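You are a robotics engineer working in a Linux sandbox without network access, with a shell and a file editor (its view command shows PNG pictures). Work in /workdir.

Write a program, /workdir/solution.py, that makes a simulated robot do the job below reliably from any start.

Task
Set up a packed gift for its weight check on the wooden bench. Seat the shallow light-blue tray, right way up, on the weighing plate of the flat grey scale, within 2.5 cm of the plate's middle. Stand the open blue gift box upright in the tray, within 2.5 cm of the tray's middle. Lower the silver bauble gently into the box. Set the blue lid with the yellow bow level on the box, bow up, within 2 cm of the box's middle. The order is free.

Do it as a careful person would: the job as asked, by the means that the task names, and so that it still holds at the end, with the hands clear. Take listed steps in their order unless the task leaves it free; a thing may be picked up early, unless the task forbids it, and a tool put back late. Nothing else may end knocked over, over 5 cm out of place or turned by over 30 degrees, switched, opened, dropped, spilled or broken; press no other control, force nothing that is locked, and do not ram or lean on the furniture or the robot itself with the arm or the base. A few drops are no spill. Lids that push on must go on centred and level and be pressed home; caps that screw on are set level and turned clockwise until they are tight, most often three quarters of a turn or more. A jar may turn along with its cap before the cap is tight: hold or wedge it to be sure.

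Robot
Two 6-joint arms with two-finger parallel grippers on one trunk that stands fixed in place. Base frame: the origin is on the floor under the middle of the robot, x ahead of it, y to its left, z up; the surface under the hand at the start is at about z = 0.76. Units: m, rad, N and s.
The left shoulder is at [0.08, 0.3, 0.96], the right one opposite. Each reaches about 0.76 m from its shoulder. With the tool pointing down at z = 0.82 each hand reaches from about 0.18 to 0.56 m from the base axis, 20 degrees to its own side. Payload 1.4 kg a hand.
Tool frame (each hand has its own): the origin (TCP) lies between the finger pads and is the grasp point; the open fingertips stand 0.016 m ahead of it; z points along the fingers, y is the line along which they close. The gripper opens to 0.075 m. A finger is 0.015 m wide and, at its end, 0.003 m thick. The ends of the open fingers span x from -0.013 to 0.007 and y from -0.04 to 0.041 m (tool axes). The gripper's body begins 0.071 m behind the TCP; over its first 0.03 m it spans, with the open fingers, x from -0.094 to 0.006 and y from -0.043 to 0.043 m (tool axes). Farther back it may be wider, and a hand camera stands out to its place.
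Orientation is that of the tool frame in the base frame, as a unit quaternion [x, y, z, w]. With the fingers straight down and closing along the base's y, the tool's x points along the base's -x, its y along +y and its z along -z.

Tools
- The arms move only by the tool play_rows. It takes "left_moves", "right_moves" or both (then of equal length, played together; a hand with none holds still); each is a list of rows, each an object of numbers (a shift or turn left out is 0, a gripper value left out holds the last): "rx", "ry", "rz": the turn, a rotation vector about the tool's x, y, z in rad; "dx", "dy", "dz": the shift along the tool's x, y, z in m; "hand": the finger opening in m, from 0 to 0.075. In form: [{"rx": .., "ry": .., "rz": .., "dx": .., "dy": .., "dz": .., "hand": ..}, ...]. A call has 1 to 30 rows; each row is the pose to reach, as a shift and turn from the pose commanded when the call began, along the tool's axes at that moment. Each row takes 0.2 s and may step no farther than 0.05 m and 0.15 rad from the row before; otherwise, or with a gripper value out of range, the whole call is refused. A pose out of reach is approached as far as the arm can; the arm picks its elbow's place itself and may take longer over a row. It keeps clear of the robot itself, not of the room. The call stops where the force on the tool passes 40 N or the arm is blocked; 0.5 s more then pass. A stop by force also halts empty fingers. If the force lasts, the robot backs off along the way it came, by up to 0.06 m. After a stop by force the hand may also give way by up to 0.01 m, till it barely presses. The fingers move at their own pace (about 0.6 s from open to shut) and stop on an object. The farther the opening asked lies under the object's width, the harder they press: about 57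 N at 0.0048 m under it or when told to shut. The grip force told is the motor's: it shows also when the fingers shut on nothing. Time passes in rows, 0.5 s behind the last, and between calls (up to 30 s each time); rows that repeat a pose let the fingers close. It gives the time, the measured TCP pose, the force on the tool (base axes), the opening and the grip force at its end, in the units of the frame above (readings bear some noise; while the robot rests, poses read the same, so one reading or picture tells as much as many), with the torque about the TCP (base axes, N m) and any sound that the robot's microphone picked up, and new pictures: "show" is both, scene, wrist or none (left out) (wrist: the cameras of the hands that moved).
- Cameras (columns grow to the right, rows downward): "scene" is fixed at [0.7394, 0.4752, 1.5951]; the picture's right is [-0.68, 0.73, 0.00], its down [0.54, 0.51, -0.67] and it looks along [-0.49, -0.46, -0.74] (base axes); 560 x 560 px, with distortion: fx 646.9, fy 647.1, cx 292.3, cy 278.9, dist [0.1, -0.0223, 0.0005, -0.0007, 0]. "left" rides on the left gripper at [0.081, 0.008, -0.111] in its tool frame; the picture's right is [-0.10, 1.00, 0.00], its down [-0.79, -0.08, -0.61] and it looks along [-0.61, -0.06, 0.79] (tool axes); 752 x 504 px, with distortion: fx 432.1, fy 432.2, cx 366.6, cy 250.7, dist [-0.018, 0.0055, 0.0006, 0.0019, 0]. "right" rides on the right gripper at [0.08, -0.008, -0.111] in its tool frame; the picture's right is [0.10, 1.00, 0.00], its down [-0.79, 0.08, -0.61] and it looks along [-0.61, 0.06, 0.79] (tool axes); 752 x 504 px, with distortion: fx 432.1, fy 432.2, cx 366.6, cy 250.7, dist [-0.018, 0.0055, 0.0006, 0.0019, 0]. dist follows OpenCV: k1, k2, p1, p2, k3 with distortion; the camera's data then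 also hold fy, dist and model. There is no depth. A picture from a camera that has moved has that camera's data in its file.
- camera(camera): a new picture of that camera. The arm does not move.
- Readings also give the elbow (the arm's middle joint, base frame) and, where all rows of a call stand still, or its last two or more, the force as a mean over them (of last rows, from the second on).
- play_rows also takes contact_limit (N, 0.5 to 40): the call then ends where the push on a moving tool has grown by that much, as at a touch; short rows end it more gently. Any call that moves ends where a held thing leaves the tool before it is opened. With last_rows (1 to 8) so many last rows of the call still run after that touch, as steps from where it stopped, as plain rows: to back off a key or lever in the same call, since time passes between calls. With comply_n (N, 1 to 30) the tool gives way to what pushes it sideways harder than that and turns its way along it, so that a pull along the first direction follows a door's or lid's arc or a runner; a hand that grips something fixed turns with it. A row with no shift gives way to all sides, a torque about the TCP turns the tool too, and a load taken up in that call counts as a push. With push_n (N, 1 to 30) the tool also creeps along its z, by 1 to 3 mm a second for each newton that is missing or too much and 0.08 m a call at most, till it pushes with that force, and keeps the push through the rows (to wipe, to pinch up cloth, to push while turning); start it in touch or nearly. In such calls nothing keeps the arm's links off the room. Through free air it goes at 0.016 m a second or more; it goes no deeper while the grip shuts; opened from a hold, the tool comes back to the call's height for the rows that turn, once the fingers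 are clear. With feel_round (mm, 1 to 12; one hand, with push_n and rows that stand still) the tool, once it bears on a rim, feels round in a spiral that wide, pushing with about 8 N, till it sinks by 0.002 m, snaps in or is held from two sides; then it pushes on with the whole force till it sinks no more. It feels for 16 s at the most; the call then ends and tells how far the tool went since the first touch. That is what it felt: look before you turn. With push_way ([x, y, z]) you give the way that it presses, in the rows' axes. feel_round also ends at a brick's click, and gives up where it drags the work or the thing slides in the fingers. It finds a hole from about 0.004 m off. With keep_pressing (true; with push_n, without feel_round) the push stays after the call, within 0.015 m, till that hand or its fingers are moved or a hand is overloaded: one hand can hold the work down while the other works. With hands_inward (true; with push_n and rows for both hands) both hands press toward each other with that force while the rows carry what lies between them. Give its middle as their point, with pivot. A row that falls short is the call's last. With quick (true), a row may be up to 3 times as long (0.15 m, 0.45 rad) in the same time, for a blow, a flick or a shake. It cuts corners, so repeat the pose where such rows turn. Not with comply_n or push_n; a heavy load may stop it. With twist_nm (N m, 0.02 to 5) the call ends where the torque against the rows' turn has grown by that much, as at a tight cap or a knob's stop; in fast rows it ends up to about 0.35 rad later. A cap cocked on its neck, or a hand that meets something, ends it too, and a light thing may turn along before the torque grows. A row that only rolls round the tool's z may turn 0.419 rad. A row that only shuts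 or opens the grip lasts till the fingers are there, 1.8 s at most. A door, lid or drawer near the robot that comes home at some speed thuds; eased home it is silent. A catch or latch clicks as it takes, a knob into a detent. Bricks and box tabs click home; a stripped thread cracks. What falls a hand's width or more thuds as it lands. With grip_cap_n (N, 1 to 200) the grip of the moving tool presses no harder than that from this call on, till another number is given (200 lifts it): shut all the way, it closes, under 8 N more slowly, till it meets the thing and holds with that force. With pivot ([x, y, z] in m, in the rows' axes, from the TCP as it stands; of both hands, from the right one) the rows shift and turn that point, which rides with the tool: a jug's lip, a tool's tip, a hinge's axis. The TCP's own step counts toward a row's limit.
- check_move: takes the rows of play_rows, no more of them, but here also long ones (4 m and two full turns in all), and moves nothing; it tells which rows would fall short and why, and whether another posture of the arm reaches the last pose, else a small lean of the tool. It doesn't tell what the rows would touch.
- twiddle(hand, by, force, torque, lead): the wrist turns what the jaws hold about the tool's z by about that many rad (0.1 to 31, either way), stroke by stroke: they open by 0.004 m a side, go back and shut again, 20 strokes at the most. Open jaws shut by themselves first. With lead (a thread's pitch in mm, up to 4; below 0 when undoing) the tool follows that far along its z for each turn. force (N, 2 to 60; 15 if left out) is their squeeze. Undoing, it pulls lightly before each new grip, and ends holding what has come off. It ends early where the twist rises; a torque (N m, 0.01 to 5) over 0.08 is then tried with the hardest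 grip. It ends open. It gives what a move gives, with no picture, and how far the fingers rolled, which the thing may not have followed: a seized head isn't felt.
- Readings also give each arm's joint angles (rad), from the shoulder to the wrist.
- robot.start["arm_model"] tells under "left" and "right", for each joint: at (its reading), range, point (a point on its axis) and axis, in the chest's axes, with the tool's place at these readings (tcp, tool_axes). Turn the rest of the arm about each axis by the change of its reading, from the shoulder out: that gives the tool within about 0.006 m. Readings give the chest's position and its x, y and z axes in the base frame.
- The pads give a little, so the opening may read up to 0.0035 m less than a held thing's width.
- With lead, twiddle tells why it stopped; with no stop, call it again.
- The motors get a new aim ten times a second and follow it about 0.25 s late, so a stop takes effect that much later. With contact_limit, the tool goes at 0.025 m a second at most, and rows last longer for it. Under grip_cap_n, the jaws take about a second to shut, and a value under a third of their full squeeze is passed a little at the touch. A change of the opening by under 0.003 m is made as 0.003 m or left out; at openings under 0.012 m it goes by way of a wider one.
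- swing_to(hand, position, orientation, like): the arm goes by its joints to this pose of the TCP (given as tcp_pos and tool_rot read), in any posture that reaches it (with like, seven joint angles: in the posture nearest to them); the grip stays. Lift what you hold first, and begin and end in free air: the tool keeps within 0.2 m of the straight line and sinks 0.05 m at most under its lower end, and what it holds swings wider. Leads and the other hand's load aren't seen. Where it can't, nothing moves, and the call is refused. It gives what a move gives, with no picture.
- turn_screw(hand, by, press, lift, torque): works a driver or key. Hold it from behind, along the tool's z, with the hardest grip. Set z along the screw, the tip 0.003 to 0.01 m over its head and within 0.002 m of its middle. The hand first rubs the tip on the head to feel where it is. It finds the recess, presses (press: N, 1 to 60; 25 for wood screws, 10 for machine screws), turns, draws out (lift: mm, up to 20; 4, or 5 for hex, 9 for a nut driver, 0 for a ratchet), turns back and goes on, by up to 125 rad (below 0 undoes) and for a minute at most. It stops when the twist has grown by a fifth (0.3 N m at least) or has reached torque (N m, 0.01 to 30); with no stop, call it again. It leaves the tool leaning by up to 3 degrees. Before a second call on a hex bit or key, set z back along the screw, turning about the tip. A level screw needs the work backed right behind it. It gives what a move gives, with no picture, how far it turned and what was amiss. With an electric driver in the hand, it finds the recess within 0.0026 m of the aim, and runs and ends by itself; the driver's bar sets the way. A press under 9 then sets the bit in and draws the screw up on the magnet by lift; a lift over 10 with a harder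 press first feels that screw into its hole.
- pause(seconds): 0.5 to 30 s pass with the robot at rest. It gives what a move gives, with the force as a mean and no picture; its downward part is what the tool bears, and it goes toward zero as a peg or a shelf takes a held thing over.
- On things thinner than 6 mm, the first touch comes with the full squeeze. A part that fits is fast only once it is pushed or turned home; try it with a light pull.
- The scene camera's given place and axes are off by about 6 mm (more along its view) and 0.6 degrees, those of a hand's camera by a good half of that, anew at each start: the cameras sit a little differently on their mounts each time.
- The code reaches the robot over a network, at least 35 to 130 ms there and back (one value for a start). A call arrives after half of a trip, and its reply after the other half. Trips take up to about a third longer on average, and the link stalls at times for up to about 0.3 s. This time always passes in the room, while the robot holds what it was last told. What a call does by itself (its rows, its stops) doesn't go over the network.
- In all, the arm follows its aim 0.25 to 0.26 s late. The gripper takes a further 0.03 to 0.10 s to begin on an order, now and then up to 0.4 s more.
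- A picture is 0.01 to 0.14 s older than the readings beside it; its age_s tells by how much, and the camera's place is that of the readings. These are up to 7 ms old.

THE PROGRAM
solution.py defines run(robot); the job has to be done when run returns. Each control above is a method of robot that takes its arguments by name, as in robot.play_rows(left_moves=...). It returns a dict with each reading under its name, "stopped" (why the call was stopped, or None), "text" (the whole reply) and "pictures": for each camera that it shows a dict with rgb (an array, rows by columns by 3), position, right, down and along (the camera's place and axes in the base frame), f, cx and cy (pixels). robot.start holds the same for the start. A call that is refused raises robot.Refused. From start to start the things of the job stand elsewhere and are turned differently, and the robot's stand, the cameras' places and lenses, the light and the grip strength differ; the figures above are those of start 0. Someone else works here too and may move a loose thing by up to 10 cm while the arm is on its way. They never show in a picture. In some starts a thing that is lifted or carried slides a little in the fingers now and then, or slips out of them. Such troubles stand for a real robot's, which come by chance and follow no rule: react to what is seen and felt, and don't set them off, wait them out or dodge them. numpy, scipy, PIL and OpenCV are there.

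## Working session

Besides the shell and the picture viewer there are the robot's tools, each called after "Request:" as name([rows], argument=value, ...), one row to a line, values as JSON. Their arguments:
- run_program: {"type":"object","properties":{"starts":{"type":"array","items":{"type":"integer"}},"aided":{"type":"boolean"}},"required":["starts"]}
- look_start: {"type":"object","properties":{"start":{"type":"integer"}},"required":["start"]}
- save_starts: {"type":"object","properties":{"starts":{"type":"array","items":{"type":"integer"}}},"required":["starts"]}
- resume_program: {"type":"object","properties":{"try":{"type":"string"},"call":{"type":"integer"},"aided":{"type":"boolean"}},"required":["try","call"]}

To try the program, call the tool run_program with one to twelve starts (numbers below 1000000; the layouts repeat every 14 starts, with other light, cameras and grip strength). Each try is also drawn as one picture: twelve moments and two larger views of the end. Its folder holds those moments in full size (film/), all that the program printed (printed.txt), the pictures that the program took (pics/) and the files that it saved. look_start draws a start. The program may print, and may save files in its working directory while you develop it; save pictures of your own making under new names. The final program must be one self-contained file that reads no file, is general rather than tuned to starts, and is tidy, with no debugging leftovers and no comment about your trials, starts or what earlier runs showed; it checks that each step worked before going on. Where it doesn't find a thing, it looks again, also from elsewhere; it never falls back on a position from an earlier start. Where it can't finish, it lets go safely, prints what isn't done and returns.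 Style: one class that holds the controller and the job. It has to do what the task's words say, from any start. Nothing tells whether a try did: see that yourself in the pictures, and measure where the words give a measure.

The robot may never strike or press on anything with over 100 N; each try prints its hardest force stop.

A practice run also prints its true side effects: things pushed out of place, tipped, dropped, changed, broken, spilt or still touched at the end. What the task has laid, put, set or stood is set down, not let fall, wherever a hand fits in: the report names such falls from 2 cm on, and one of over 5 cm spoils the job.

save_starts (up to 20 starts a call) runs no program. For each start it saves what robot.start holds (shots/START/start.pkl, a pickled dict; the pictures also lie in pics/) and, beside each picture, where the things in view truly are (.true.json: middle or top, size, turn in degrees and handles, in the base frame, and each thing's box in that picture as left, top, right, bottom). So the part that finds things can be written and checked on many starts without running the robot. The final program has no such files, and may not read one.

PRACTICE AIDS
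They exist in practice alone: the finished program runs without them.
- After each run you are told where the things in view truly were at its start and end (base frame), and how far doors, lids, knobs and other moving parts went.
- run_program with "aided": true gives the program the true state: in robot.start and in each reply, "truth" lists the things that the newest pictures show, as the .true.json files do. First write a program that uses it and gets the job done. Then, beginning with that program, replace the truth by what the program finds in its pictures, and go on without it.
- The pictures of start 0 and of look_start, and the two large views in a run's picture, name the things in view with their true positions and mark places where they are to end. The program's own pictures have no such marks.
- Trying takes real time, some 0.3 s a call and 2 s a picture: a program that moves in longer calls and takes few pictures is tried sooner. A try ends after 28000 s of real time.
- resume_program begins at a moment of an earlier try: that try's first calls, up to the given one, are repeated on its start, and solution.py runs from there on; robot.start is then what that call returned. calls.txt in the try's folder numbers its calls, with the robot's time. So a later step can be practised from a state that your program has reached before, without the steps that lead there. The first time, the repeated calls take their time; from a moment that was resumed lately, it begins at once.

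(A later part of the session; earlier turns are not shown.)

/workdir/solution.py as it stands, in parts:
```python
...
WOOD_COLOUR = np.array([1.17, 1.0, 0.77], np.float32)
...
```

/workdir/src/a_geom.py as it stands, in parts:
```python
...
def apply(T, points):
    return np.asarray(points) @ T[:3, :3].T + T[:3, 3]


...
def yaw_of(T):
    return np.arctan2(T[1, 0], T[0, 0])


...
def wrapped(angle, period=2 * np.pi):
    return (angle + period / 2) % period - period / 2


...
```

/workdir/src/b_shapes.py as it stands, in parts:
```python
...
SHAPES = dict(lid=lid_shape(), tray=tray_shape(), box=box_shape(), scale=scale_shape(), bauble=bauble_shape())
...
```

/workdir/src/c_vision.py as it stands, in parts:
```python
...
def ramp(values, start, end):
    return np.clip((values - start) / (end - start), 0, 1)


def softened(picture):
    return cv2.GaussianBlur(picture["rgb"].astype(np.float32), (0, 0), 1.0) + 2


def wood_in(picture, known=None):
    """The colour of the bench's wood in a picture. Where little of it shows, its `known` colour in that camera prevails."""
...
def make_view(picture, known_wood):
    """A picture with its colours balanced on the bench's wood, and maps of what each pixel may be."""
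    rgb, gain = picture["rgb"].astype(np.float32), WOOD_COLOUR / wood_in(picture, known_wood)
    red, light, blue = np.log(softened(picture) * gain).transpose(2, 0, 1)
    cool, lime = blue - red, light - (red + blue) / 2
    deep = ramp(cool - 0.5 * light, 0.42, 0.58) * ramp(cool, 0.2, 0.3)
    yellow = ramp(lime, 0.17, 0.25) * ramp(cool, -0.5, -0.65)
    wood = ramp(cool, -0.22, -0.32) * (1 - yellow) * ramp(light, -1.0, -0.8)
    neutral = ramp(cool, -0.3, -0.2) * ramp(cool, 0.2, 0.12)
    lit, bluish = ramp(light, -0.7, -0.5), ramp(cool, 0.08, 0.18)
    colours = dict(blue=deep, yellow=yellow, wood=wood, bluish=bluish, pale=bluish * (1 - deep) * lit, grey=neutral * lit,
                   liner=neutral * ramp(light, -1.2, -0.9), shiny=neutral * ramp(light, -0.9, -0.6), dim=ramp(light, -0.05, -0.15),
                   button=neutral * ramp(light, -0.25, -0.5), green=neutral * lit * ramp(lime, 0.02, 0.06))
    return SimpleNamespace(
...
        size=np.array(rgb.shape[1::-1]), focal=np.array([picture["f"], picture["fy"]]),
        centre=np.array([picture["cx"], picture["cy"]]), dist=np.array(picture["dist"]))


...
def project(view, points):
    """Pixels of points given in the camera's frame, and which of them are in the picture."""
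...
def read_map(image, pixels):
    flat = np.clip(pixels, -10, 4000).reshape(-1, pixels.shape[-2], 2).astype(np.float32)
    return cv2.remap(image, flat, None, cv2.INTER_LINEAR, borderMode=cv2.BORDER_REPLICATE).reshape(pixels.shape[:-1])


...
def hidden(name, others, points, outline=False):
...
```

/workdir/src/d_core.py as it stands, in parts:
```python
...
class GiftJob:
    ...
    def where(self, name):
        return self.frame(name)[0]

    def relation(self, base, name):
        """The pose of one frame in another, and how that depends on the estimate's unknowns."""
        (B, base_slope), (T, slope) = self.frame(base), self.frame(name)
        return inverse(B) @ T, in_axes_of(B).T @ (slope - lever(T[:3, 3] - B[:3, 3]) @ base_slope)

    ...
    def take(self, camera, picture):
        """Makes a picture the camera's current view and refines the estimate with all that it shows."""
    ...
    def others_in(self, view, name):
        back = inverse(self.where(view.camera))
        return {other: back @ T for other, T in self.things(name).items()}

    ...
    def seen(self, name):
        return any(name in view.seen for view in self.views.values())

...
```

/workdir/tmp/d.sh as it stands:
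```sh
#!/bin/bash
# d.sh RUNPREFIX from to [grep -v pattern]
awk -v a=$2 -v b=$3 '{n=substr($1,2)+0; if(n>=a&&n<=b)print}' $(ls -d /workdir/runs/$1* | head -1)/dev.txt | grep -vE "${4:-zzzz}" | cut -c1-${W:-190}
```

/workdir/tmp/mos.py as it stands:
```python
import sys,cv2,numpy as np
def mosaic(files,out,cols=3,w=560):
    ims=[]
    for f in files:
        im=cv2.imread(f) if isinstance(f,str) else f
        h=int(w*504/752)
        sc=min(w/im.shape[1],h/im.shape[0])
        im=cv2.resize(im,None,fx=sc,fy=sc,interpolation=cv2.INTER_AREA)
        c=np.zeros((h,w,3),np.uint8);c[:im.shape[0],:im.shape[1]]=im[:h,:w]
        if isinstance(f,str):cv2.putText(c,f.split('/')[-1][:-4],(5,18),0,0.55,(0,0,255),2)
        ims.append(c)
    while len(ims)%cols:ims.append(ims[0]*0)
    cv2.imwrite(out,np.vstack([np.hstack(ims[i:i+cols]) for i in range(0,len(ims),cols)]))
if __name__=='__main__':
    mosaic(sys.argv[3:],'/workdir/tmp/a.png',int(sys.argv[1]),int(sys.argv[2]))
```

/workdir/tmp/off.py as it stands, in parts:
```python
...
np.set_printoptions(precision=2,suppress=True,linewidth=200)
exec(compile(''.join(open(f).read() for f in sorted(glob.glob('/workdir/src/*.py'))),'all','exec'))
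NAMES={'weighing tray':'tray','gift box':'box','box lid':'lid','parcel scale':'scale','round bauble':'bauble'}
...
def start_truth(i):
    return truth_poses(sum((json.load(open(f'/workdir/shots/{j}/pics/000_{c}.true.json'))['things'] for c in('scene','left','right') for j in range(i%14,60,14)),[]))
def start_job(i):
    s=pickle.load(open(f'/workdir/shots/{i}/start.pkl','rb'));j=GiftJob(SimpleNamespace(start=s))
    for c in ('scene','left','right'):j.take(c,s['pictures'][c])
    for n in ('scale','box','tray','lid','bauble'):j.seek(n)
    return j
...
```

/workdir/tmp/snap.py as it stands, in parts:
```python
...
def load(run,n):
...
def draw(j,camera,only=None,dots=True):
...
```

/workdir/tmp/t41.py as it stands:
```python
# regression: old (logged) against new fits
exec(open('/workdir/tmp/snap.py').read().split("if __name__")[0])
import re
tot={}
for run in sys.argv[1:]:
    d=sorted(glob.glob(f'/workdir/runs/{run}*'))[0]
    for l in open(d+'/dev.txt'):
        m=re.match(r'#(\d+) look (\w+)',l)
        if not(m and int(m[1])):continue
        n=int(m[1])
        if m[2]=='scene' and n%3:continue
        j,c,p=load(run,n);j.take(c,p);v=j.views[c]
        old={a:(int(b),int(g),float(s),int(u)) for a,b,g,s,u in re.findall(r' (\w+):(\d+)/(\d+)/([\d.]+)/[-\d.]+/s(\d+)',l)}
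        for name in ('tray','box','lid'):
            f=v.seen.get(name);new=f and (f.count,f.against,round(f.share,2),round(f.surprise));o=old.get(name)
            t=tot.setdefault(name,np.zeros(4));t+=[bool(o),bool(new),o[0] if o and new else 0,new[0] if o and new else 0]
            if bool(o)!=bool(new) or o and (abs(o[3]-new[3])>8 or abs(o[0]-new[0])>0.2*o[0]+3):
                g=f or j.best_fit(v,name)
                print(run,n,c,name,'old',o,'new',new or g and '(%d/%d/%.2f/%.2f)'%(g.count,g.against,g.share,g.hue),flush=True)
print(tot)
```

```bash
cd /workdir; diff -r src tmp/src_bak6 | head -150; python3 tmp/snap.py 027_start26 47 52 54 71 tray
```

```text
diff -r src/c_vision.py tmp/src_bak6/c_vision.py
5d4
< ALIKE = dict(tray=("box", "lid"), box=("tray", "lid"), lid=("box",))
40c39
<         mixes=[rgb * gain @ mix for mix in MIXES], colours=colours, cool=cool, covered=np.zeros_like(light), rgb=picture["rgb"],
---
>         mixes=[rgb * gain @ mix for mix in MIXES], colours=colours, covered=np.zeros_like(light), rgb=picture["rgb"],
92c91
<     """Which points of a thing the others hide; with `outline`, also those in front of a thing that is alike in colour."""
---
>     """Which points of a thing the others hide; with `outline`, also those in front of a thing of the same colour."""
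97c96
<         alike = other in ALIKE.get(name, ())
---
>         alike = SHAPES[other].colour == SHAPES[name].colour or (name, other) == ("box", "tray")
227,229d225
<     # At an edge of a blue thing the hue has to change too, not the shade alone.
<     cool = read_map(view.cool, lines)
<     peak &= (np.roll(cool, 5, 1) - np.roll(cool, -5, 1) > 0.12) | (mix[:, None] > COOL_MIX)
297c293
<         wrong |= read_map(view.colours[shape.colour.replace("pale", "bluish")], pixels + 3.5 * edges.normal) > 0.5
---
>         wrong |= read_map(view.colours[shape.colour], pixels + 3.5 * edges.normal) > 0.5
diff -r src/d_core.py tmp/src_bak6/d_core.py
19,21d18
< # From this cost of its best plan on, a thing is first moved to a handier place.
< AWKWARD = dict(tray=6.5, box=6.5, lid=6.5, bauble=np.inf)
< 
78c75
<         self.hold, self.put_aside_at, self.attempts, self.free = None, None, [], np.zeros(len(OVER_BENCH), bool)
---
>         self.hold, self.taken_at, self.attempts, self.free = None, None, [], np.zeros(len(OVER_BENCH), bool)
diff -r src/e_plan.py tmp/src_bak6/e_plan.py
65,75c65,67
<     def grip_costs(self, name, T, hand, hold):
<         """What each grip of a hold costs on a thing that stands at T. Grips like those that were tried before cost more."""
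<         tools = T @ hold.poses
<         raised = shifted(tools, UP * hold.rise)
<         costs = self.cost_along(hand, np.stack([tools, raised, raised @ pose((0, 0, -BACK))], 1), self.things(name), hold.opening)
<         costs += hold.costs + (name == "bauble") * self.nearness_to_others(tools)
<         return costs + sum(0.3 + 0.7 * ramp(apart(hold.poses, grip), 0.06, 0) for *tried, grip in self.attempts if tried == [name, hand])
< 
<     def choose_grip(self, name, T):
<         """The best hand, grip and way for bringing a thing from T to its place. A delicate hold needs a thing to stand as it stood."""
<         plans = [SimpleNamespace(cost=np.inf)]
---
>     def choose_grip(self, name):
>         """The best hand, grip and way for bringing a thing to its place. A delicate hold needs a thing to stand as it stood."""
>         plans = []
79c71,76
<             costs = self.grip_costs(name, T, hand, hold)
---
>             tools = self.where(name) @ hold.poses
>             raised = shifted(tools, UP * hold.rise)
>             costs = self.cost_along(hand, np.stack([tools, raised, raised @ pose((0, 0, -BACK))], 1), self.things(name), hold.opening)
>             costs += hold.costs + (name == "bauble") * self.nearness_to_others(tools)
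>             costs += sum(0.3 + 0.7 * ramp(apart(hold.poses, plan.grip), 0.06, 0)
>                          for thing, plan in self.attempts if (thing, plan.hand) == (name, hand))
82a80,81
>         if not any(np.isfinite(plan.cost) for plan in plans):
>             raise Trouble(f"no hand can bring the {name} to its place")
84,95d82
< 
<     def free_places(self, name):
<         """Other poses for a thing, on the bare bench before the robot; the nearest first."""
<         T = self.where(name)
<         places = np.array([flat_pose(x, y, BENCH_Z + SHAPES[name].radius, quarter * np.pi / 2)
<                            for x, y, quarter in product((0.32, 0.36, 0.4), np.arange(-0.28, 0.29, 0.04), range(4))])
<         points = apply_each(places, thing_points(name))
<         bare = distance_to(name, T, points) < 0.03
<         for view in self.views.values():
<             bare |= before_wood(view, apply(inverse(self.where(view.camera)), points))
<         places = places[(bare.mean(1) > 0.8) & (self.clearance(points, self.things(name)) > 0.02) & (apart(places, T) > 0.03)]
<         return places[np.argsort(apart(places, T, 0.04))]
diff -r src/f_job.py tmp/src_bak6/f_job.py
80d79
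<         self.attempts.append((name, hand, grip))
94c93
<         self.hold, self.put_aside_at = hold, self.where(hand)
---
>         self.hold, self.taken_at = hold, self.where(hand)
167,180d165
<     def make_handy(self, name):
<         """Moves a thing that stands awkwardly to a free place from which a hand can go on with it."""
<         self.look("scene", *HANDS)
<         hold = HOLDS[name][0]
<         taking = np.array([self.grip_costs(name, self.where(name), hand, hold) for hand in HANDS])
<         for place in self.free_places(name)[:12]:
<             costs = taking + [self.grip_costs(name, place, hand, hold) for hand in HANDS]
<             if np.isfinite(costs.min()) and self.choose_grip(name, place).cost < AWKWARD[name] - 3:
<                 i, j = np.unravel_index(costs.argmin(), costs.shape)
<                 self.pick(name, HANDS[i], hold, hold.poses[j])
<                 self.put_aside_at = place @ inverse(self.frames[name].pose)
<                 return self.let_go(HANDS[i])
<         raise Trouble(f"no hand can bring the {name} to its place")
< 
182,184c167
<         plan = self.choose_grip(name, self.where(name))
<         if plan.cost >= AWKWARD[name]:
<             return self.make_handy(name)
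---
>         plan = self.choose_grip(name)
185a169
>         self.attempts.append((name, plan))
225c209
<                 self.travel(hand, shifted(self.put_aside_at, UP * self.hold.rise))
---
>                 self.travel(hand, shifted(self.taken_at, UP * self.hold.rise))
47 left  (tray:60/9/0.55/0.25/0.34)
52 left  tray:128/0/1.00/0.24/0.30
54 scene  (tray:57/24/0.70/0.39/0.40)
71 left  (tray:122/0/1.00/0.18/0.23)
```

View /workdir/tmp/a.png

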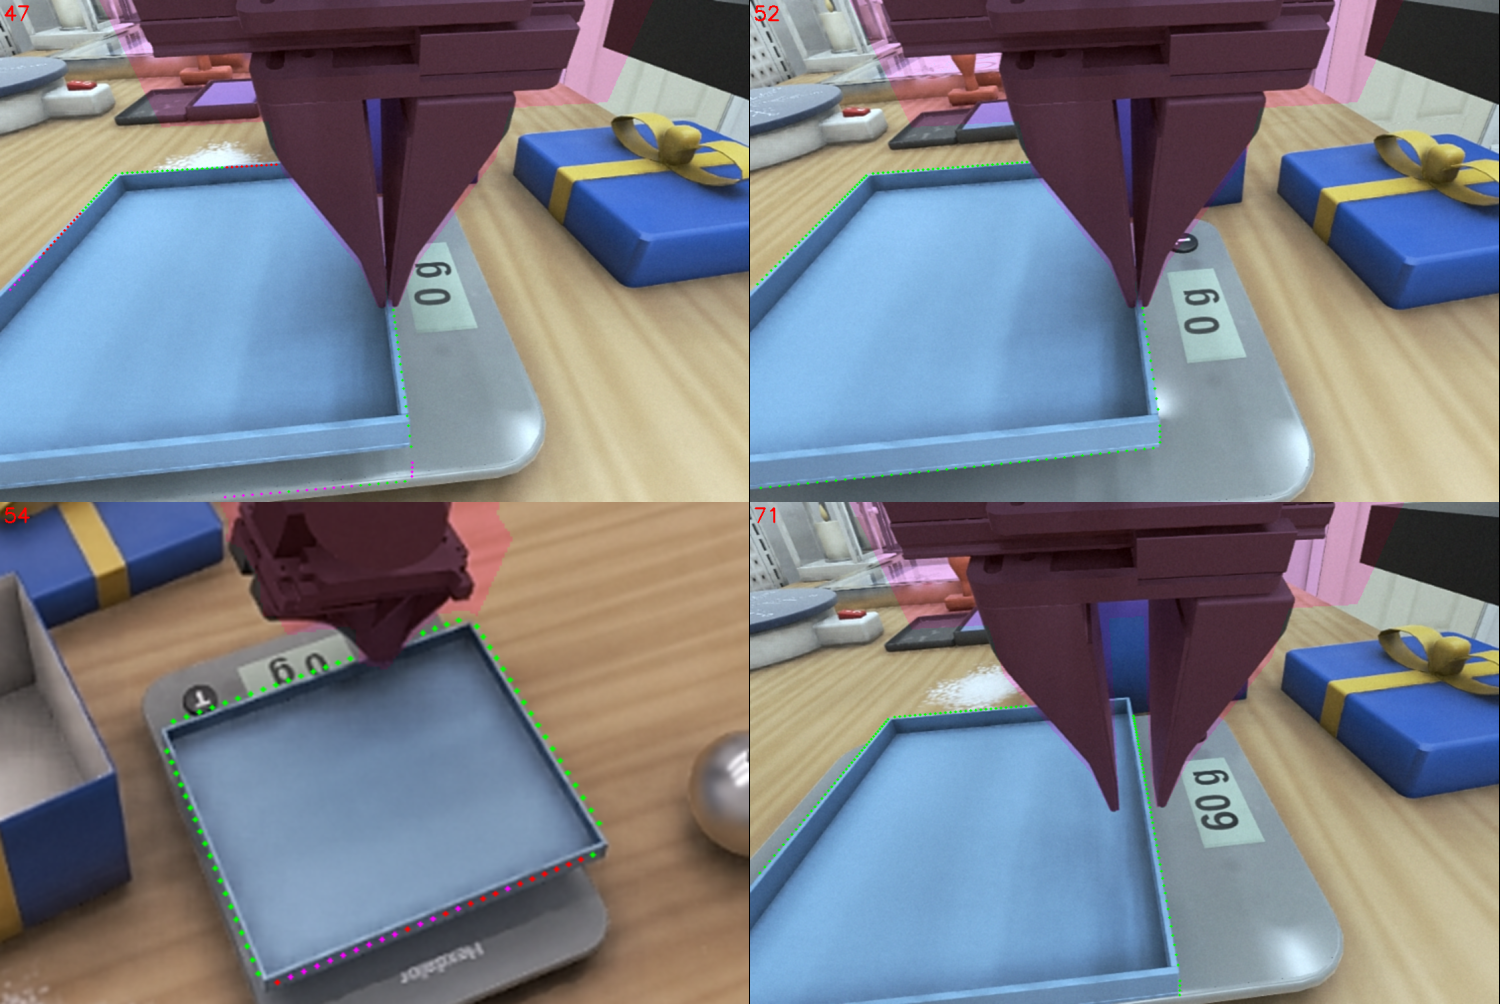

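```bash
cd /workdir; cat > tmp/t42.py <<'E'
exec(open('/workdir/tmp/snap.py').read().split("if __name__")[0])
import re
for run in sys.argv[1:]:
    d=sorted(glob.glob(f'/workdir/runs/{run}*'))[0];rows={}
    for l in open(d+'/dev.txt'):
        m=re.match(r'#(\d+) look (\w+)',l)
        if not(m and int(m[1])) or int(m[1])>110:continue
        j,c,p=load(run,int(m[1]));j.track=lambda *a:None;j.take(c,p);v=j.views[c]
        light=np.log(softened(p)*WOOD_COLOUR/wood_in(p,j.wood[c]))[...,1]
        for name,key in (('tray','pale'),('lid','blue'),('box','blue')):
            if not re.search(r' %s:'%name,l):continue
            T=j.relation(v.camera,name)[0];col,pl,nm,w=SHAPES[name].spots;k=col==key
            P=apply(T,pl[k]);px,seen=project(v,P);seen&=((nm[k]@T[:3,:3].T)*P).sum(1)<-0.25*np.linalg.norm(P,axis=1)
            seen&=(read_map(v.covered,px[None])[0]<0.5)&~hidden(name,j.others_in(v,name),P)
            if seen.sum()>6:rows.setdefault((c,name),[]).append([np.median(read_map(x,px[None,seen])) for x in (v.cool,light,v.cool-0.5*light)])
    for k,r in sorted(rows.items()):r=np.array(r);print(run,k,len(r),'cool',np.percentile(r[:,0],[0,50,100]),'light',np.percentile(r[:,1],[0,50,100]),'crit',np.percentile(r[:,2],[0,50,100]))
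E
export OMP_NUM_THREADS=1; (python3 tmp/t42.py 027_start18 027_start25 027_start14 024_start22 > tmp/o1.txt 2>&1 & python3 tmp/t42.py 027_start26 027_start35 027_start48 024_start34 > tmp/o2.txt 2>&1; wait); cat tmp/o1.txt tmp/o2.txt | sort -k3,3 -s; W=170 tmp/d.sh 027_start26 5 75 | grep -E 'look|SAY|truth tray|PLAN'
```

```text
027_start18 ('left', 'box') 4 cool [0.94 1.   1.05] light [-0.83 -0.79 -0.76] crit [1.37 1.4  1.41]
027_start18 ('right', 'box') 7 cool [0.95 0.99 1.  ] light [-0.88 -0.83 -0.77] crit [1.32 1.39 1.44]
027_start18 ('scene', 'box') 25 cool [0.66 0.72 0.79] light [-1.09 -1.01 -0.98] crit [1.21 1.23 1.34]
027_start25 ('left', 'box') 7 cool [0.85 0.94 1.03] light [-0.87 -0.75 -0.48] crit [1.18 1.33 1.42]
027_start25 ('right', 'box') 5 cool [0.96 1.   1.01] light [-0.81 -0.77 -0.76] crit [1.36 1.37 1.37]
027_start25 ('scene', 'box') 24 cool [0.95 0.97 1.  ] light [-1.13 -1.04 -1.02] crit [1.43 1.47 1.51]
027_start14 ('left', 'box') 11 cool [0.78 0.98 1.07] light [-0.97 -0.74 -0.65] crit [1.25 1.34 1.5 ]
027_start14 ('right', 'box') 3 cool [0.39 0.95 0.97] light [-0.88 -0.86 -0.84] crit [0.86 1.39 1.4 ]
027_start14 ('scene', 'box') 18 cool [0.78 0.81 1.01] light [-0.93 -0.91 -0.79] crit [1.27 1.29 1.43]
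024_start22 ('left', 'box') 12 cool [0.98 1.05 1.08] light [-0.92 -0.8  -0.74] crit [1.39 1.46 1.51]
024_start22 ('right', 'box') 3 cool [0.87 0.88 0.95] light [-0.84 -0.8  -0.79] crit [1.27 1.28 1.38]
024_start22 ('scene', 'box') 28 cool [0.66 0.7  0.78] light [-1.08 -1.05 -0.94] crit [1.21 1.23 1.26]
027_start26 ('left', 'box') 12 cool [0.97 1.06 1.14] light [-0.85 -0.79 -0.63] crit [1.34 1.47 1.53]
027_start26 ('right', 'box') 3 cool [1.11 1.11 1.12] light [-0.92 -0.89 -0.87] crit [1.54 1.56 1.56]
027_start26 ('scene', 'box') 26 cool [0.73 0.76 0.92] light [-1.18 -1.13 -1.11] crit [1.28 1.32 1.48]
027_start35 ('left', 'box') 9 cool [0.91 0.98 1.05] light [-0.84 -0.72 -0.66] crit [1.27 1.35 1.42]
027_start35 ('right', 'box') 6 cool [0.89 1.03 1.05] light [-0.89 -0.77 -0.69] crit [1.33 1.37 1.39]
027_start35 ('scene', 'box') 25 cool [0.72 0.78 0.94] light [-1.01 -0.91 -0.85] crit [1.19 1.28 1.44]
027_start48 ('left', 'box') 8 cool [1.   1.11 1.17] light [-0.92 -0.78 -0.75] crit [1.46 1.51 1.54]
027_start48 ('right', 'box') 3 cool [0.84 0.95 0.95] light [-0.94 -0.9  -0.88] crit [1.31 1.39 1.39]
027_start48 ('scene', 'box') 22 cool [0.7  0.83 0.88] light [-1.14 -1.06 -1.03] crit [1.26 1.37 1.4 ]
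024_start34 ('left', 'box') 8 cool [1.01 1.06 1.07] light [-0.9  -0.82 -0.79] crit [1.39 1.47 1.49]
024_start34 ('right', 'box') 3 cool [0.86 0.93 1.02] light [-0.86 -0.83 -0.55] crit [1.13 1.34 1.43]
024_start34 ('scene', 'box') 25 cool [0.7  0.82 0.88] light [-1.16 -1.11 -1.07] crit [1.25 1.37 1.43]
027_start18 ('left', 'lid') 3 cool [0.98 1.04 1.07] light [-0.45 -0.45 -0.42] crit [1.25 1.31 1.32]
027_start18 ('right', 'lid') 3 cool [0.88 0.92 0.94] light [-0.4  -0.39 -0.39] crit [1.12 1.13 1.14]
027_start18 ('scene', 'lid') 25 cool [0.75 0.78 0.8 ] light [-0.36 -0.32 -0.31] crit [0.91 0.94 0.96]
027_start25 ('left', 'lid') 10 cool [0.76 0.92 0.98] light [-0.47 -0.4  -0.35] crit [0.94 1.14 1.21]
027_start25 ('right', 'lid') 5 cool [0.88 0.93 0.93] light [-0.41 -0.4  -0.4 ] crit [1.09 1.13 1.14]
027_start25 ('scene', 'lid') 22 cool [0.85 0.86 0.88] light [-0.46 -0.44 -0.43] crit [1.07 1.08 1.12]
027_start14 ('left', 'lid') 3 cool [0.85 0.92 0.99] light [-0.4  -0.38 -0.32] crit [1.01 1.12 1.18]
027_start14 ('right', 'lid') 3 cool [0.91 0.95 0.95] light [-0.37 -0.35 -0.32] crit [1.08 1.11 1.14]
027_start14 ('scene', 'lid') 21 cool [0.37 0.73 0.77] light [-0.44 -0.32 -0.25] crit [0.71 0.89 0.99]
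024_start22 ('left', 'lid') 3 cool [1.   1.01 1.01] light [-0.41 -0.41 -0.38] crit [1.21 1.21 1.23]
024_start22 ('right', 'lid') 3 cool [0.96 0.97 0.98] light [-0.42 -0.39 -0.38] crit [1.16 1.16 1.21]
024_start22 ('scene', 'lid') 28 cool [0.77 0.77 0.78] light [-0.4  -0.37 -0.35] crit [0.93 0.94 0.96]
027_start26 ('left', 'lid') 13 cool [0.8  1.03 1.09] light [-0.54 -0.43 -0.31] crit [1.01 1.18 1.4 ]
027_start26 ('right', 'lid') 3 cool [1.02 1.03 1.03] light [-0.51 -0.5  -0.49] crit [1.29 1.3  1.3 ]
027_start26 ('scene', 'lid') 26 cool [0.82 0.83 0.84] light [-0.47 -0.45 -0.42] crit [1.03 1.05 1.06]
027_start35 ('left', 'lid') 8 cool [0.83 0.84 0.95] light [-0.39 -0.26 -0.25] crit [0.95 0.97 1.16]
027_start35 ('right', 'lid') 2 cool [0.83 0.84 0.85] light [-0.38 -0.38 -0.38] crit [1.03 1.04 1.04]
027_start35 ('scene', 'lid') 24 cool [0.64 0.7  0.74] light [-0.32 -0.29 -0.21] crit [0.75 0.85 0.88]
027_start48 ('left', 'lid') 8 cool [1.   1.02 1.07] light [-0.49 -0.36 -0.35] crit [1.18 1.2  1.34]
027_start48 ('right', 'lid') 5 cool [0.86 1.03 1.07] light [-0.53 -0.45 -0.33] crit [1.05 1.27 1.32]
027_start48 ('scene', 'lid') 22 cool [0.82 0.82 0.84] light [-0.41 -0.39 -0.37] crit [1.   1.02 1.04]
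024_start34 ('left', 'lid') 9 cool [0.89 0.9  1.05] light [-0.44 -0.29 -0.25] crit [1.05 1.06 1.29]
024_start34 ('right', 'lid') 4 cool [0.92 0.99 1.07] light [-0.46 -0.45 -0.36] crit [1.09 1.23 1.31]
024_start34 ('scene', 'lid') 26 cool [0.68 0.69 0.7 ] light [-0.32 -0.29 -0.28] crit [0.82 0.84 0.85]
027_start18 ('left', 'tray') 17 cool [0.33 0.36 0.47] light [-0.71  0.06  0.13] crit [0.29 0.34 0.76]
027_start18 ('right', 'tray') 2 cool [0.3  0.32 0.34] light [0.09 0.09 0.09] crit [0.25 0.27 0.29]
027_start18 ('scene', 'tray') 25 cool [0.26 0.31 0.34] light [-0.77  0.04  0.12] crit [0.21 0.3  0.68]
027_start25 ('left', 'tray') 21 cool [0.27 0.32 0.39] light [-0.02  0.07  0.25] crit [0.21 0.29 0.39]
027_start25 ('right', 'tray') 1 cool [0.26 0.26 0.26] light [0.1 0.1 0.1] crit [0.2 0.2 0.2]
027_start25 ('scene', 'tray') 24 cool [0.22 0.27 0.31] light [-0.05 -0.01  0.13] crit [0.17 0.28 0.34]
027_start14 ('left', 'tray') 15 cool [0.19 0.37 0.56] light [-1.02  0.05  0.21] crit [0.12 0.35 1.09]
027_start14 ('right', 'tray') 3 cool [0.27 0.31 0.39] light [0.09 0.16 0.17] crit [0.19 0.23 0.34]
027_start14 ('scene', 'tray') 15 cool [0.29 0.34 0.36] light [-0.1  -0.02  0.1 ] crit [0.23 0.35 0.4 ]
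024_start22 ('left', 'tray') 16 cool [0.39 0.44 0.55] light [-0.82  0.06  0.13] crit [0.34 0.39 0.93]
024_start22 ('right', 'tray') 2 cool [0.39 0.39 0.4 ] light [0.06 0.07 0.09] crit [0.34 0.36 0.38]
024_start22 ('scene', 'tray') 26 cool [0.3  0.35 0.39] light [-0.79  0.03  0.11] crit [0.24 0.33 0.77]
027_start26 ('left', 'tray') 20 cool [0.42 0.45 0.61] light [-0.95  0.03  0.12] crit [0.38 0.44 0.99]
027_start26 ('right', 'tray') 4 cool [0.39 0.44 0.45] light [0.05 0.14 0.21] crit [0.33 0.37 0.43]
027_start26 ('scene', 'tray') 23 cool [0.35 0.42 0.44] light [-0.71 -0.03  0.16] crit [0.28 0.44 0.75]
027_start35 ('left', 'tray') 16 cool [0.27 0.35 0.5 ] light [-0.79  0.1   0.14] crit [0.22 0.29 0.89]
027_start35 ('right', 'tray') 2 cool [0.21 0.23 0.25] light [-0.02  0.01  0.04] crit [0.23 0.25 0.28]
027_start35 ('scene', 'tray') 20 cool [0.22 0.3  0.45] light [-1.03  0.06  0.15] crit [0.15 0.27 1.03]
027_start48 ('left', 'tray') 12 cool [0.44 0.5  0.57] light [-0.97  0.1   0.19] crit [0.38 0.42 1.03]
027_start48 ('right', 'tray') 3 cool [0.4  0.4  0.42] light [0.12 0.18 0.18] crit [0.32 0.32 0.36]
027_start48 ('scene', 'tray') 18 cool [0.33 0.37 0.41] light [-0.73  0.03  0.16] crit [0.25 0.36 0.73]
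024_start34 ('left', 'tray') 14 cool [0.41 0.48 0.73] light [-1.28  0.11  0.19] crit [0.35 0.4  1.31]
024_start34 ('right', 'tray') 7 cool [0.34 0.35 0.36] light [-0.02  0.09  0.13] crit [0.28 0.3  0.43]
024_start34 ('scene', 'tray') 26 cool [0.26 0.32 0.37] light [-0.86  0.03  0.11] crit [0.21 0.31 0.78]
#5 look right pic 5  lid:163/0/1.00/0.98/s3 tray:35/0/1.00/0.75/s4 box:133/0/1.00/0.99/s3 scale:48/0/1.00/0.92/s2
#5    truth tray [0.308, 0.21, 0.766] [0.76, 0.772] -90.0 0 est [313.9 212.2 760. ] yaw 90.0 lean 0.1
#5 PLAN tray left tilt 29>29 hd -90>-90 at [-68.  10.] seat [ 0. -5.  0.] c0.72
#8 look scene pic 6  lid:60/0/0.98/0.98/s2 tray:59/0/1.00/0.52/s1 box:101/0/0.97/0.99/s1 scale:104/0/1.00/0.94/s0 bauble:37/1/0.86/0.97/s0
#9 look left pic 7  lid:35/0/1.00/0.84/s1 tray:135/0/1.00/0.33/s2 box:41/0/1.00/0.89/s3 scale:83/0/0.97/0.74/s3
#9    truth tray [0.308, 0.21, 0.766] [0.76, 0.772] -90.0 0 est [315.7 213.1 760. ] yaw 89.7 lean 0.1
#11 look scene pic 8  lid:60/0/0.98/0.98/s2 tray:57/0/1.00/0.40/s0 box:101/0/0.97/0.99/s1 scale:104/0/1.00/0.94/s0 bauble:38/1/0.88/0.97/s0
#12 look left pic 9  lid:39/0/0.97/0.58/s5 tray:124/0/1.00/0.36/s2 box:40/1/0.99/0.96/s2 scale:72/0/0.85/0.67/s1
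#12    truth tray [0.308, 0.21, 0.766] [0.76, 0.772] -90.0 0 est [315.2 213.1 760. ] yaw 89.6 lean 0.1
#14 look scene pic 10  lid:60/0/0.98/0.98/s2 tray:52/0/1.00/0.26/s0 box:101/0/0.97/0.99/s1 scale:104/0/1.00/0.94/s0 bauble:38/1/0.88/0.97/s0
#15 look left pic 11  (lid:19/0/0.90/0.10) tray:122/0/1.00/0.44/s1 box:26/0/0.65/0.92/s0 scale:74/0/0.90/0.67/s1
#15    truth tray [0.308, 0.21, 0.766] [0.76, 0.772] -90.0 0 est [315.  213.1 760. ] yaw 89.6 lean 0.1
#17 SAY Trouble: the left arm did not finish its move (stopped in row 9 (left hand): the held thing left the tool; the commanded pose is now the measured one).
#22 look scene pic 12  lid:60/0/0.98/0.98/s2 tray:59/0/1.00/0.53/s0 box:101/0/0.97/0.99/s1 scale:104/0/1.00/0.94/s0 bauble:37/1/0.86/0.97/s0
#23 look left pic 13  lid:71/0/0.96/0.97/s1 tray:103/0/0.99/0.42/s2 box:82/0/1.00/0.95/s0 scale:66/0/1.00/0.88/s1 bauble:42/1/0.89/0.87/s1
#24 look right pic 14  lid:160/0/0.99/0.98/s2 tray:33/0/1.00/0.74/s1 box:133/0/1.00/0.99/s2 scale:48/0/0.98/0.94/s2
#24    truth tray [0.304, 0.209, 0.766] [0.76, 0.772] -90.0 0 est [311.9 212.2 760.2] yaw 89.2 lean 0.6
#24 PLAN tray left tilt 17>17 hd -91>-90 at [-68.  38.] seat [ 0. -5.  0.] c1.60
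#27 look scene pic 15  lid:60/0/0.98/0.98/s2 tray:59/0/1.00/0.50/s0 box:101/0/0.97/0.99/s1 scale:104/0/1.00/0.94/s0 bauble:37/1/0.86/0.97/s0
#28 look left pic 16  (lid:13/0/1.00/0.90) tray:136/0/1.00/0.39/s1 box:32/0/0.99/0.93/s2 scale:87/0/1.00/0.76/s2
#28    truth tray [0.304, 0.209, 0.766] [0.76, 0.772] -90.0 0 est [311.7 212.1 760.1] yaw 89.1 lean 0.4
#30 look scene pic 17  lid:60/0/0.98/0.98/s2 tray:58/0/1.00/0.38/s0 box:101/0/0.97/0.99/s1 scale:104/0/1.00/0.94/s0 bauble:37/1/0.86/0.97/s0
#31 look left pic 18  (lid:7/0/1.00/0.40) tray:140/0/1.00/0.26/s2 box:30/0/1.00/0.93/s0 scale:72/0/0.94/0.64/s1
#31    truth tray [0.304, 0.209, 0.766] [0.76, 0.772] -90.0 0 est [311.4 212.  760.1] yaw 89.1 lean 0.3
#35 look scene pic 19  lid:60/0/0.98/0.98/s2 (tray:54/0/1.00/0.25) box:101/0/0.97/0.99/s1 scale:104/0/1.00/0.94/s0 bauble:37/1/0.86/0.97/s0
#36 look left pic 20  tray:158/0/1.00/0.45/s2 (box:16/0/1.00/0.94) scale:60/0/0.82/0.70/s1
#36    truth tray [0.304, 0.209, 0.766] [0.76, 0.772] -90.0 0 est [311.6 212.1 760.1] yaw 89.0 lean 0.2
#38 look scene pic 21  lid:60/0/0.98/0.98/s2 (tray:54/0/1.00/0.24) box:101/0/0.97/0.98/s1 scale:104/0/1.00/0.94/s0 bauble:37/1/0.86/0.97/s0
#39 look left pic 22  tray:159/0/1.00/0.37/s1 (box:15/0/1.00/0.93) scale:64/0/0.84/0.68/s2
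#39    truth tray [0.304, 0.209, 0.766] [0.76, 0.772] -90.0 0 est [311.6 212.1 760.1] yaw 89.0 lean 0.2
#42 look scene pic 23  lid:60/0/0.98/0.98/s2 tray:56/0/0.98/0.29/s2 box:101/0/0.97/0.98/s1 scale:104/0/1.00/0.94/s0 bauble:37/1/0.86/0.97/s0
#43 look left pic 24  (lid:9/0/1.00/0.40) tray:128/0/1.00/0.43/s39 (box:19/0/1.00/0.94) scale:73/0/0.92/0.79/s1
#43    truth tray [0.302, 0.21, 0.783] [0.775, 0.79] -90.0 1 est [308.9 212.7 776.6] yaw 89.2 lean 1.2
#46 look scene pic 25  lid:60/0/0.98/0.98/s2 tray:69/0/0.88/0.42/s2 box:93/0/0.93/0.98/s1 scale:51/0/0.80/0.78/s1 bauble:37/1/0.86/0.97/s0
#47 look left pic 26  lid:118/0/0.95/0.68/s2 tray:92/0/0.89/0.60/s52 scale:85/0/0.64/0.48/s11
#51 look scene pic 27  lid:59/0/0.98/0.98/s2 tray:82/0/1.00/0.42/s24 box:93/0/0.93/0.98/s1 scale:54/0/0.82/0.36/s3 bauble:38/0/0.88/0.97/s0
#52 look left pic 28  lid:113/1/0.94/0.81/s10 tray:92/0/0.72/0.30/s92 (box:15/0/1.00/0.70) scale:64/0/0.58/0.87/s17
#52    truth tray [0.554, -0.022, 0.816] [0.808, 0.823] -89.0 1 est [559.3 -24.6 809.3] yaw 90.2 lean 1.3
#54 look scene pic 29  lid:60/0/0.98/0.98/s2 tray:60/0/0.73/0.40/s10 box:92/0/0.92/0.98/s1 scale:68/0/1.00/0.81/s2 bauble:38/0/0.88/0.97/s0
#55 look left pic 30  lid:113/0/0.94/0.76/s2 (tray:128/0/1.00/0.23) (scale:55/3/0.45/0.75)
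#55    truth tray [0.552, -0.019, 0.806] [0.798, 0.815] -90.0 1 est [556.  -19.4 802.5] yaw 89.8 lean 2.3
#59 look scene pic 31  lid:60/0/0.98/0.98/s2 tray:80/0/1.00/0.41/s5 box:89/0/0.91/0.98/s1 scale:58/0/0.87/0.82/s2 bauble:38/0/0.88/0.97/s0
#60 look left pic 32  lid:110/1/0.94/0.73/s1 tray:109/0/0.85/0.27/s9 (box:10/0/1.00/0.40) scale:69/2/0.57/0.80/s18
#60    truth tray [0.554, -0.021, 0.806] [0.797, 0.815] -90.0 2 est [557.1 -21.  802.2] yaw 90.2 lean 2.2
#63 look scene pic 33  lid:60/0/0.98/0.98/s2 tray:79/0/1.00/0.41/s5 box:93/0/0.93/0.98/s1 scale:47/0/0.70/0.81/s3 bauble:38/0/0.88/0.97/s0
#64 look left pic 34  lid:100/0/0.94/0.73/s1 tray:109/0/0.85/0.30/s6 scale:77/5/0.59/0.91/s9
#64    truth tray [0.554, -0.02, 0.793] [0.783, 0.804] -90.0 2 est [557.2 -21.1 789. ] yaw 89.7 lean 2.1
#70 look scene pic 35  lid:59/0/0.98/0.98/s2 tray:74/0/1.00/0.46/s3 box:87/0/0.90/0.98/s1 scale:49/0/0.98/0.81/s2 bauble:38/0/0.88/0.97/s1
#71 look left pic 36  lid:95/0/0.94/0.70/s1 tray:103/1/0.76/0.27/s16 scale:99/8/0.65/0.75/s12
#74 look scene pic 37  lid:60/0/0.98/0.98/s2 tray:61/0/0.71/0.71/s4 box:100/0/0.96/0.99/s1 scale:64/0/1.00/0.85/s1 bauble:37/1/0.86/0.97/s0
#75 look left pic 38  lid:69/0/1.00/0.97/s6 tray:36/0/1.00/0.41/s12 box:72/0/0.99/0.97/s1 scale:63/0/1.00/0.63/s4 bauble:41/1/0.87/0.76/s2
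```

```bash
cd /workdir; python3 - <<'E'
p='src/c_vision.py';s=open(p).read()
old=s[s.index("    deep = ramp(cool - 0.5"):s.index("    yellow = ramp(")]
s=s.replace(old,"    depth = cool - 0.5 * light\n    deep = ramp(depth, 0.46, 0.62) * ramp(cool, 0.2, 0.3)\n")
s=s.replace("pale=bluish * (1 - deep) * lit","pale=bluish * ramp(depth, 0.72, 0.55) * lit")
open(p,'w').write(s)
E
cat > tmp/t43.py <<'E'
exec(open('/workdir/tmp/off.py').read())
for i in range(int(sys.argv[1]),60,2):
    j=start_job(i);TP=start_truth(i);out=''
    for n in SHAPES:
        if n not in j.frames:out+=' MISSING '+n;continue
        d=(j.where(n)[:3,3]-TP[n][:3,3])*1000
        y=np.degrees(wrapped(yaw_of(j.where(n))-yaw_of(TP[n]),SHAPES[n].symmetry)) if SHAPES[n].symmetry else 0
        if np.linalg.norm(d)>20 or abs(y)>5:out+=' WRONG %s %s %.0f'%(n,d.round(),y)
    if out:print(i,out,flush=True)
E
export OMP_NUM_THREADS=1; time (python3 tmp/t43.py 0 > tmp/o1.txt 2>&1 & python3 tmp/t43.py 1 > tmp/o2.txt 2>&1; wait); cat tmp/o1.txt tmp/o2.txt
```

```text
6  MISSING bauble
16  MISSING lid
28  MISSING box
42  MISSING tray
1  MISSING lid
9  MISSING lid MISSING bauble
23  MISSING bauble
27  MISSING tray MISSING bauble
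33  MISSING bauble
35  MISSING lid
49  MISSING lid
53  WRONG box [-0.  3.  0.] -90
57  MISSING lid
real	3m16.707s
user	6m26.909s
sys	0m0.893s
```

```bash
cd /workdir; sed -e "s#/workdir/src/#/workdir/tmp/src_bak6/#" tmp/off.py > tmp/off_old.py; sed -e 's#off.py#off_old.py#' -e 's#range(int(sys.argv\[1\]),60,2)#map(int,sys.argv[1:])#' tmp/t43.py > tmp/t44.py; export OMP_NUM_THREADS=1; (python3 tmp/t44.py 6 16 28 42 1 9 > tmp/o1.txt 2>&1 & python3 tmp/t44.py 23 27 33 35 49 53 57 > tmp/o2.txt 2>&1; wait); cat tmp/o1.txt tmp/o2.txt;  (python3 tmp/t41.py 027_start18 027_start25 027_start14 > tmp/o1.txt 2>&1 & python3 tmp/t41.py 027_start26 027_start35 027_start48 > tmp/o2.txt 2>&1; wait); cat tmp/o1.txt tmp/o2.txt
```

```text
6  MISSING tray MISSING bauble
16  MISSING lid
28  MISSING box
42  MISSING tray
1  MISSING lid
9  MISSING bauble
23  MISSING bauble
27  MISSING tray MISSING bauble
33  MISSING bauble
35  MISSING lid
49  MISSING lid
53  WRONG box [-0.  3.  0.] -90
57  MISSING lid
027_start18 15 left tray old (105, 1, 0.8, 92) new (85/27/0.69/0.71)
027_start18 24 left tray old (97, 1, 0.78, 13) new (42/66/0.34/0.90)
027_start18 33 left tray old (104, 1, 0.82, 4) new (46/66/0.37/0.89)
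027_start18 94 right box old (68, 0, 0.96, 5) new (75, 0, np.float64(1.0), 27)
027_start18 192 right box old None new (38, 0, np.float64(0.62), 3)
027_start18 196 right tray old None new (49, 3, np.float64(0.86), 1)
027_start18 196 right box old (34, 2, 0.69, 11) new (30, 1, np.float64(0.57), 2)
027_start18 208 right box old (36, 0, 0.86, 13) new (21/0/0.50/0.97)
027_start18 208 right lid old None new (84, 9, np.float64(0.6), 16)
027_start18 240 scene tray old (27, 0, 0.9, 6) new (17/0/1.00/0.93)
027_start25 78 left tray old (58, 0, 0.64, 19) new (39, 0, np.float64(0.98), 7)
027_start25 81 scene tray old (41, 0, 0.85, 4) new (32/11/0.67/0.68)
027_start25 82 left tray old None new (42, 0, np.float64(1.0), 9)
027_start25 192 right tray old None new (22, 0, np.float64(1.0), 4)
027_start14 180 left tray old (26, 0, 1.0, 1) new None
{'tray': array([ 138.,  135., 8185., 8111.]), 'box': array([  152.,   152., 11037., 10901.]), 'lid': array([ 120.,  121., 9801., 9767.])}
027_start26 47 left tray old (92, 0, 0.89, 52) new (128, 0, np.float64(1.0), 1)
027_start26 52 left tray old (92, 0, 0.72, 92) new (128, 0, np.float64(1.0), 92)
027_start26 54 scene tray old (60, 0, 0.73, 10) new (57/24/0.70/0.68)
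027_start26 55 left tray old None new (128, 0, np.float64(1.0), 6)
027_start26 192 right tray old (24, 0, 1.0, 18) new (24, 0, np.float64(1.0), 0)
027_start35 5 right tray old (31, 0, 0.7, 1) new (30/14/0.68/0.96)
027_start35 60 right box old (78, 5, 0.86, 25) new (56, 2, np.float64(0.68), 12)
027_start35 112 left box old None new (38, 4, np.float64(0.53), 1)
027_start48 159 left box old (42, 8, 0.76, 2) new (41/8/0.75/0.89)
027_start48 266 right lid old (207, 2, 0.98, 5) new (206/3/0.98/0.14)
027_start48 269 right lid old (207, 1, 0.99, 2) new (205/2/0.98/0.17)
{'tray': array([  181.,   180., 10324., 10403.]), 'box': array([  170.,   170., 11490., 11249.]), 'lid': array([  167.,   165., 15664., 15659.])}
```

```bash
cd /workdir; sed -i 's/deep = ramp(depth, 0.46, 0.62)/deep = ramp(depth, 0.42, 0.58)/' src/c_vision.py; cat > tmp/t45.py <<'E'
exec(open('/workdir/tmp/snap.py').read().split("if __name__")[0])
ims=[]
for spec in sys.argv[1:]:
    run,n,name=spec.split(':');j,c,p=load(run,int(n));j.take(c,p);im,txt=draw(j,c,[name]);print(spec,c,txt);cv2.putText(im,spec,(5,30),0,1,(0,0,255),2);ims.append(im)
mosaic(ims,'/workdir/tmp/a.png',2 if len(ims)<=4 else 3,750 if len(ims)<=4 else 600)
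E
python3 tmp/t45.py 027_start48:266:lid 027_start35:5:tray 027_start25:81:tray 027_start18:208:lid
```

```text
027_start48:266:lid right  (lid:206/3/0.98/0.01/0.24)
027_start35:5:tray right  (tray:30/14/0.68/0.37/0.96)
027_start25:81:tray scene  (tray:32/11/0.67/0.59/0.67)
027_start18:208:lid right  lid:84/9/0.60/0.20/0.79
```

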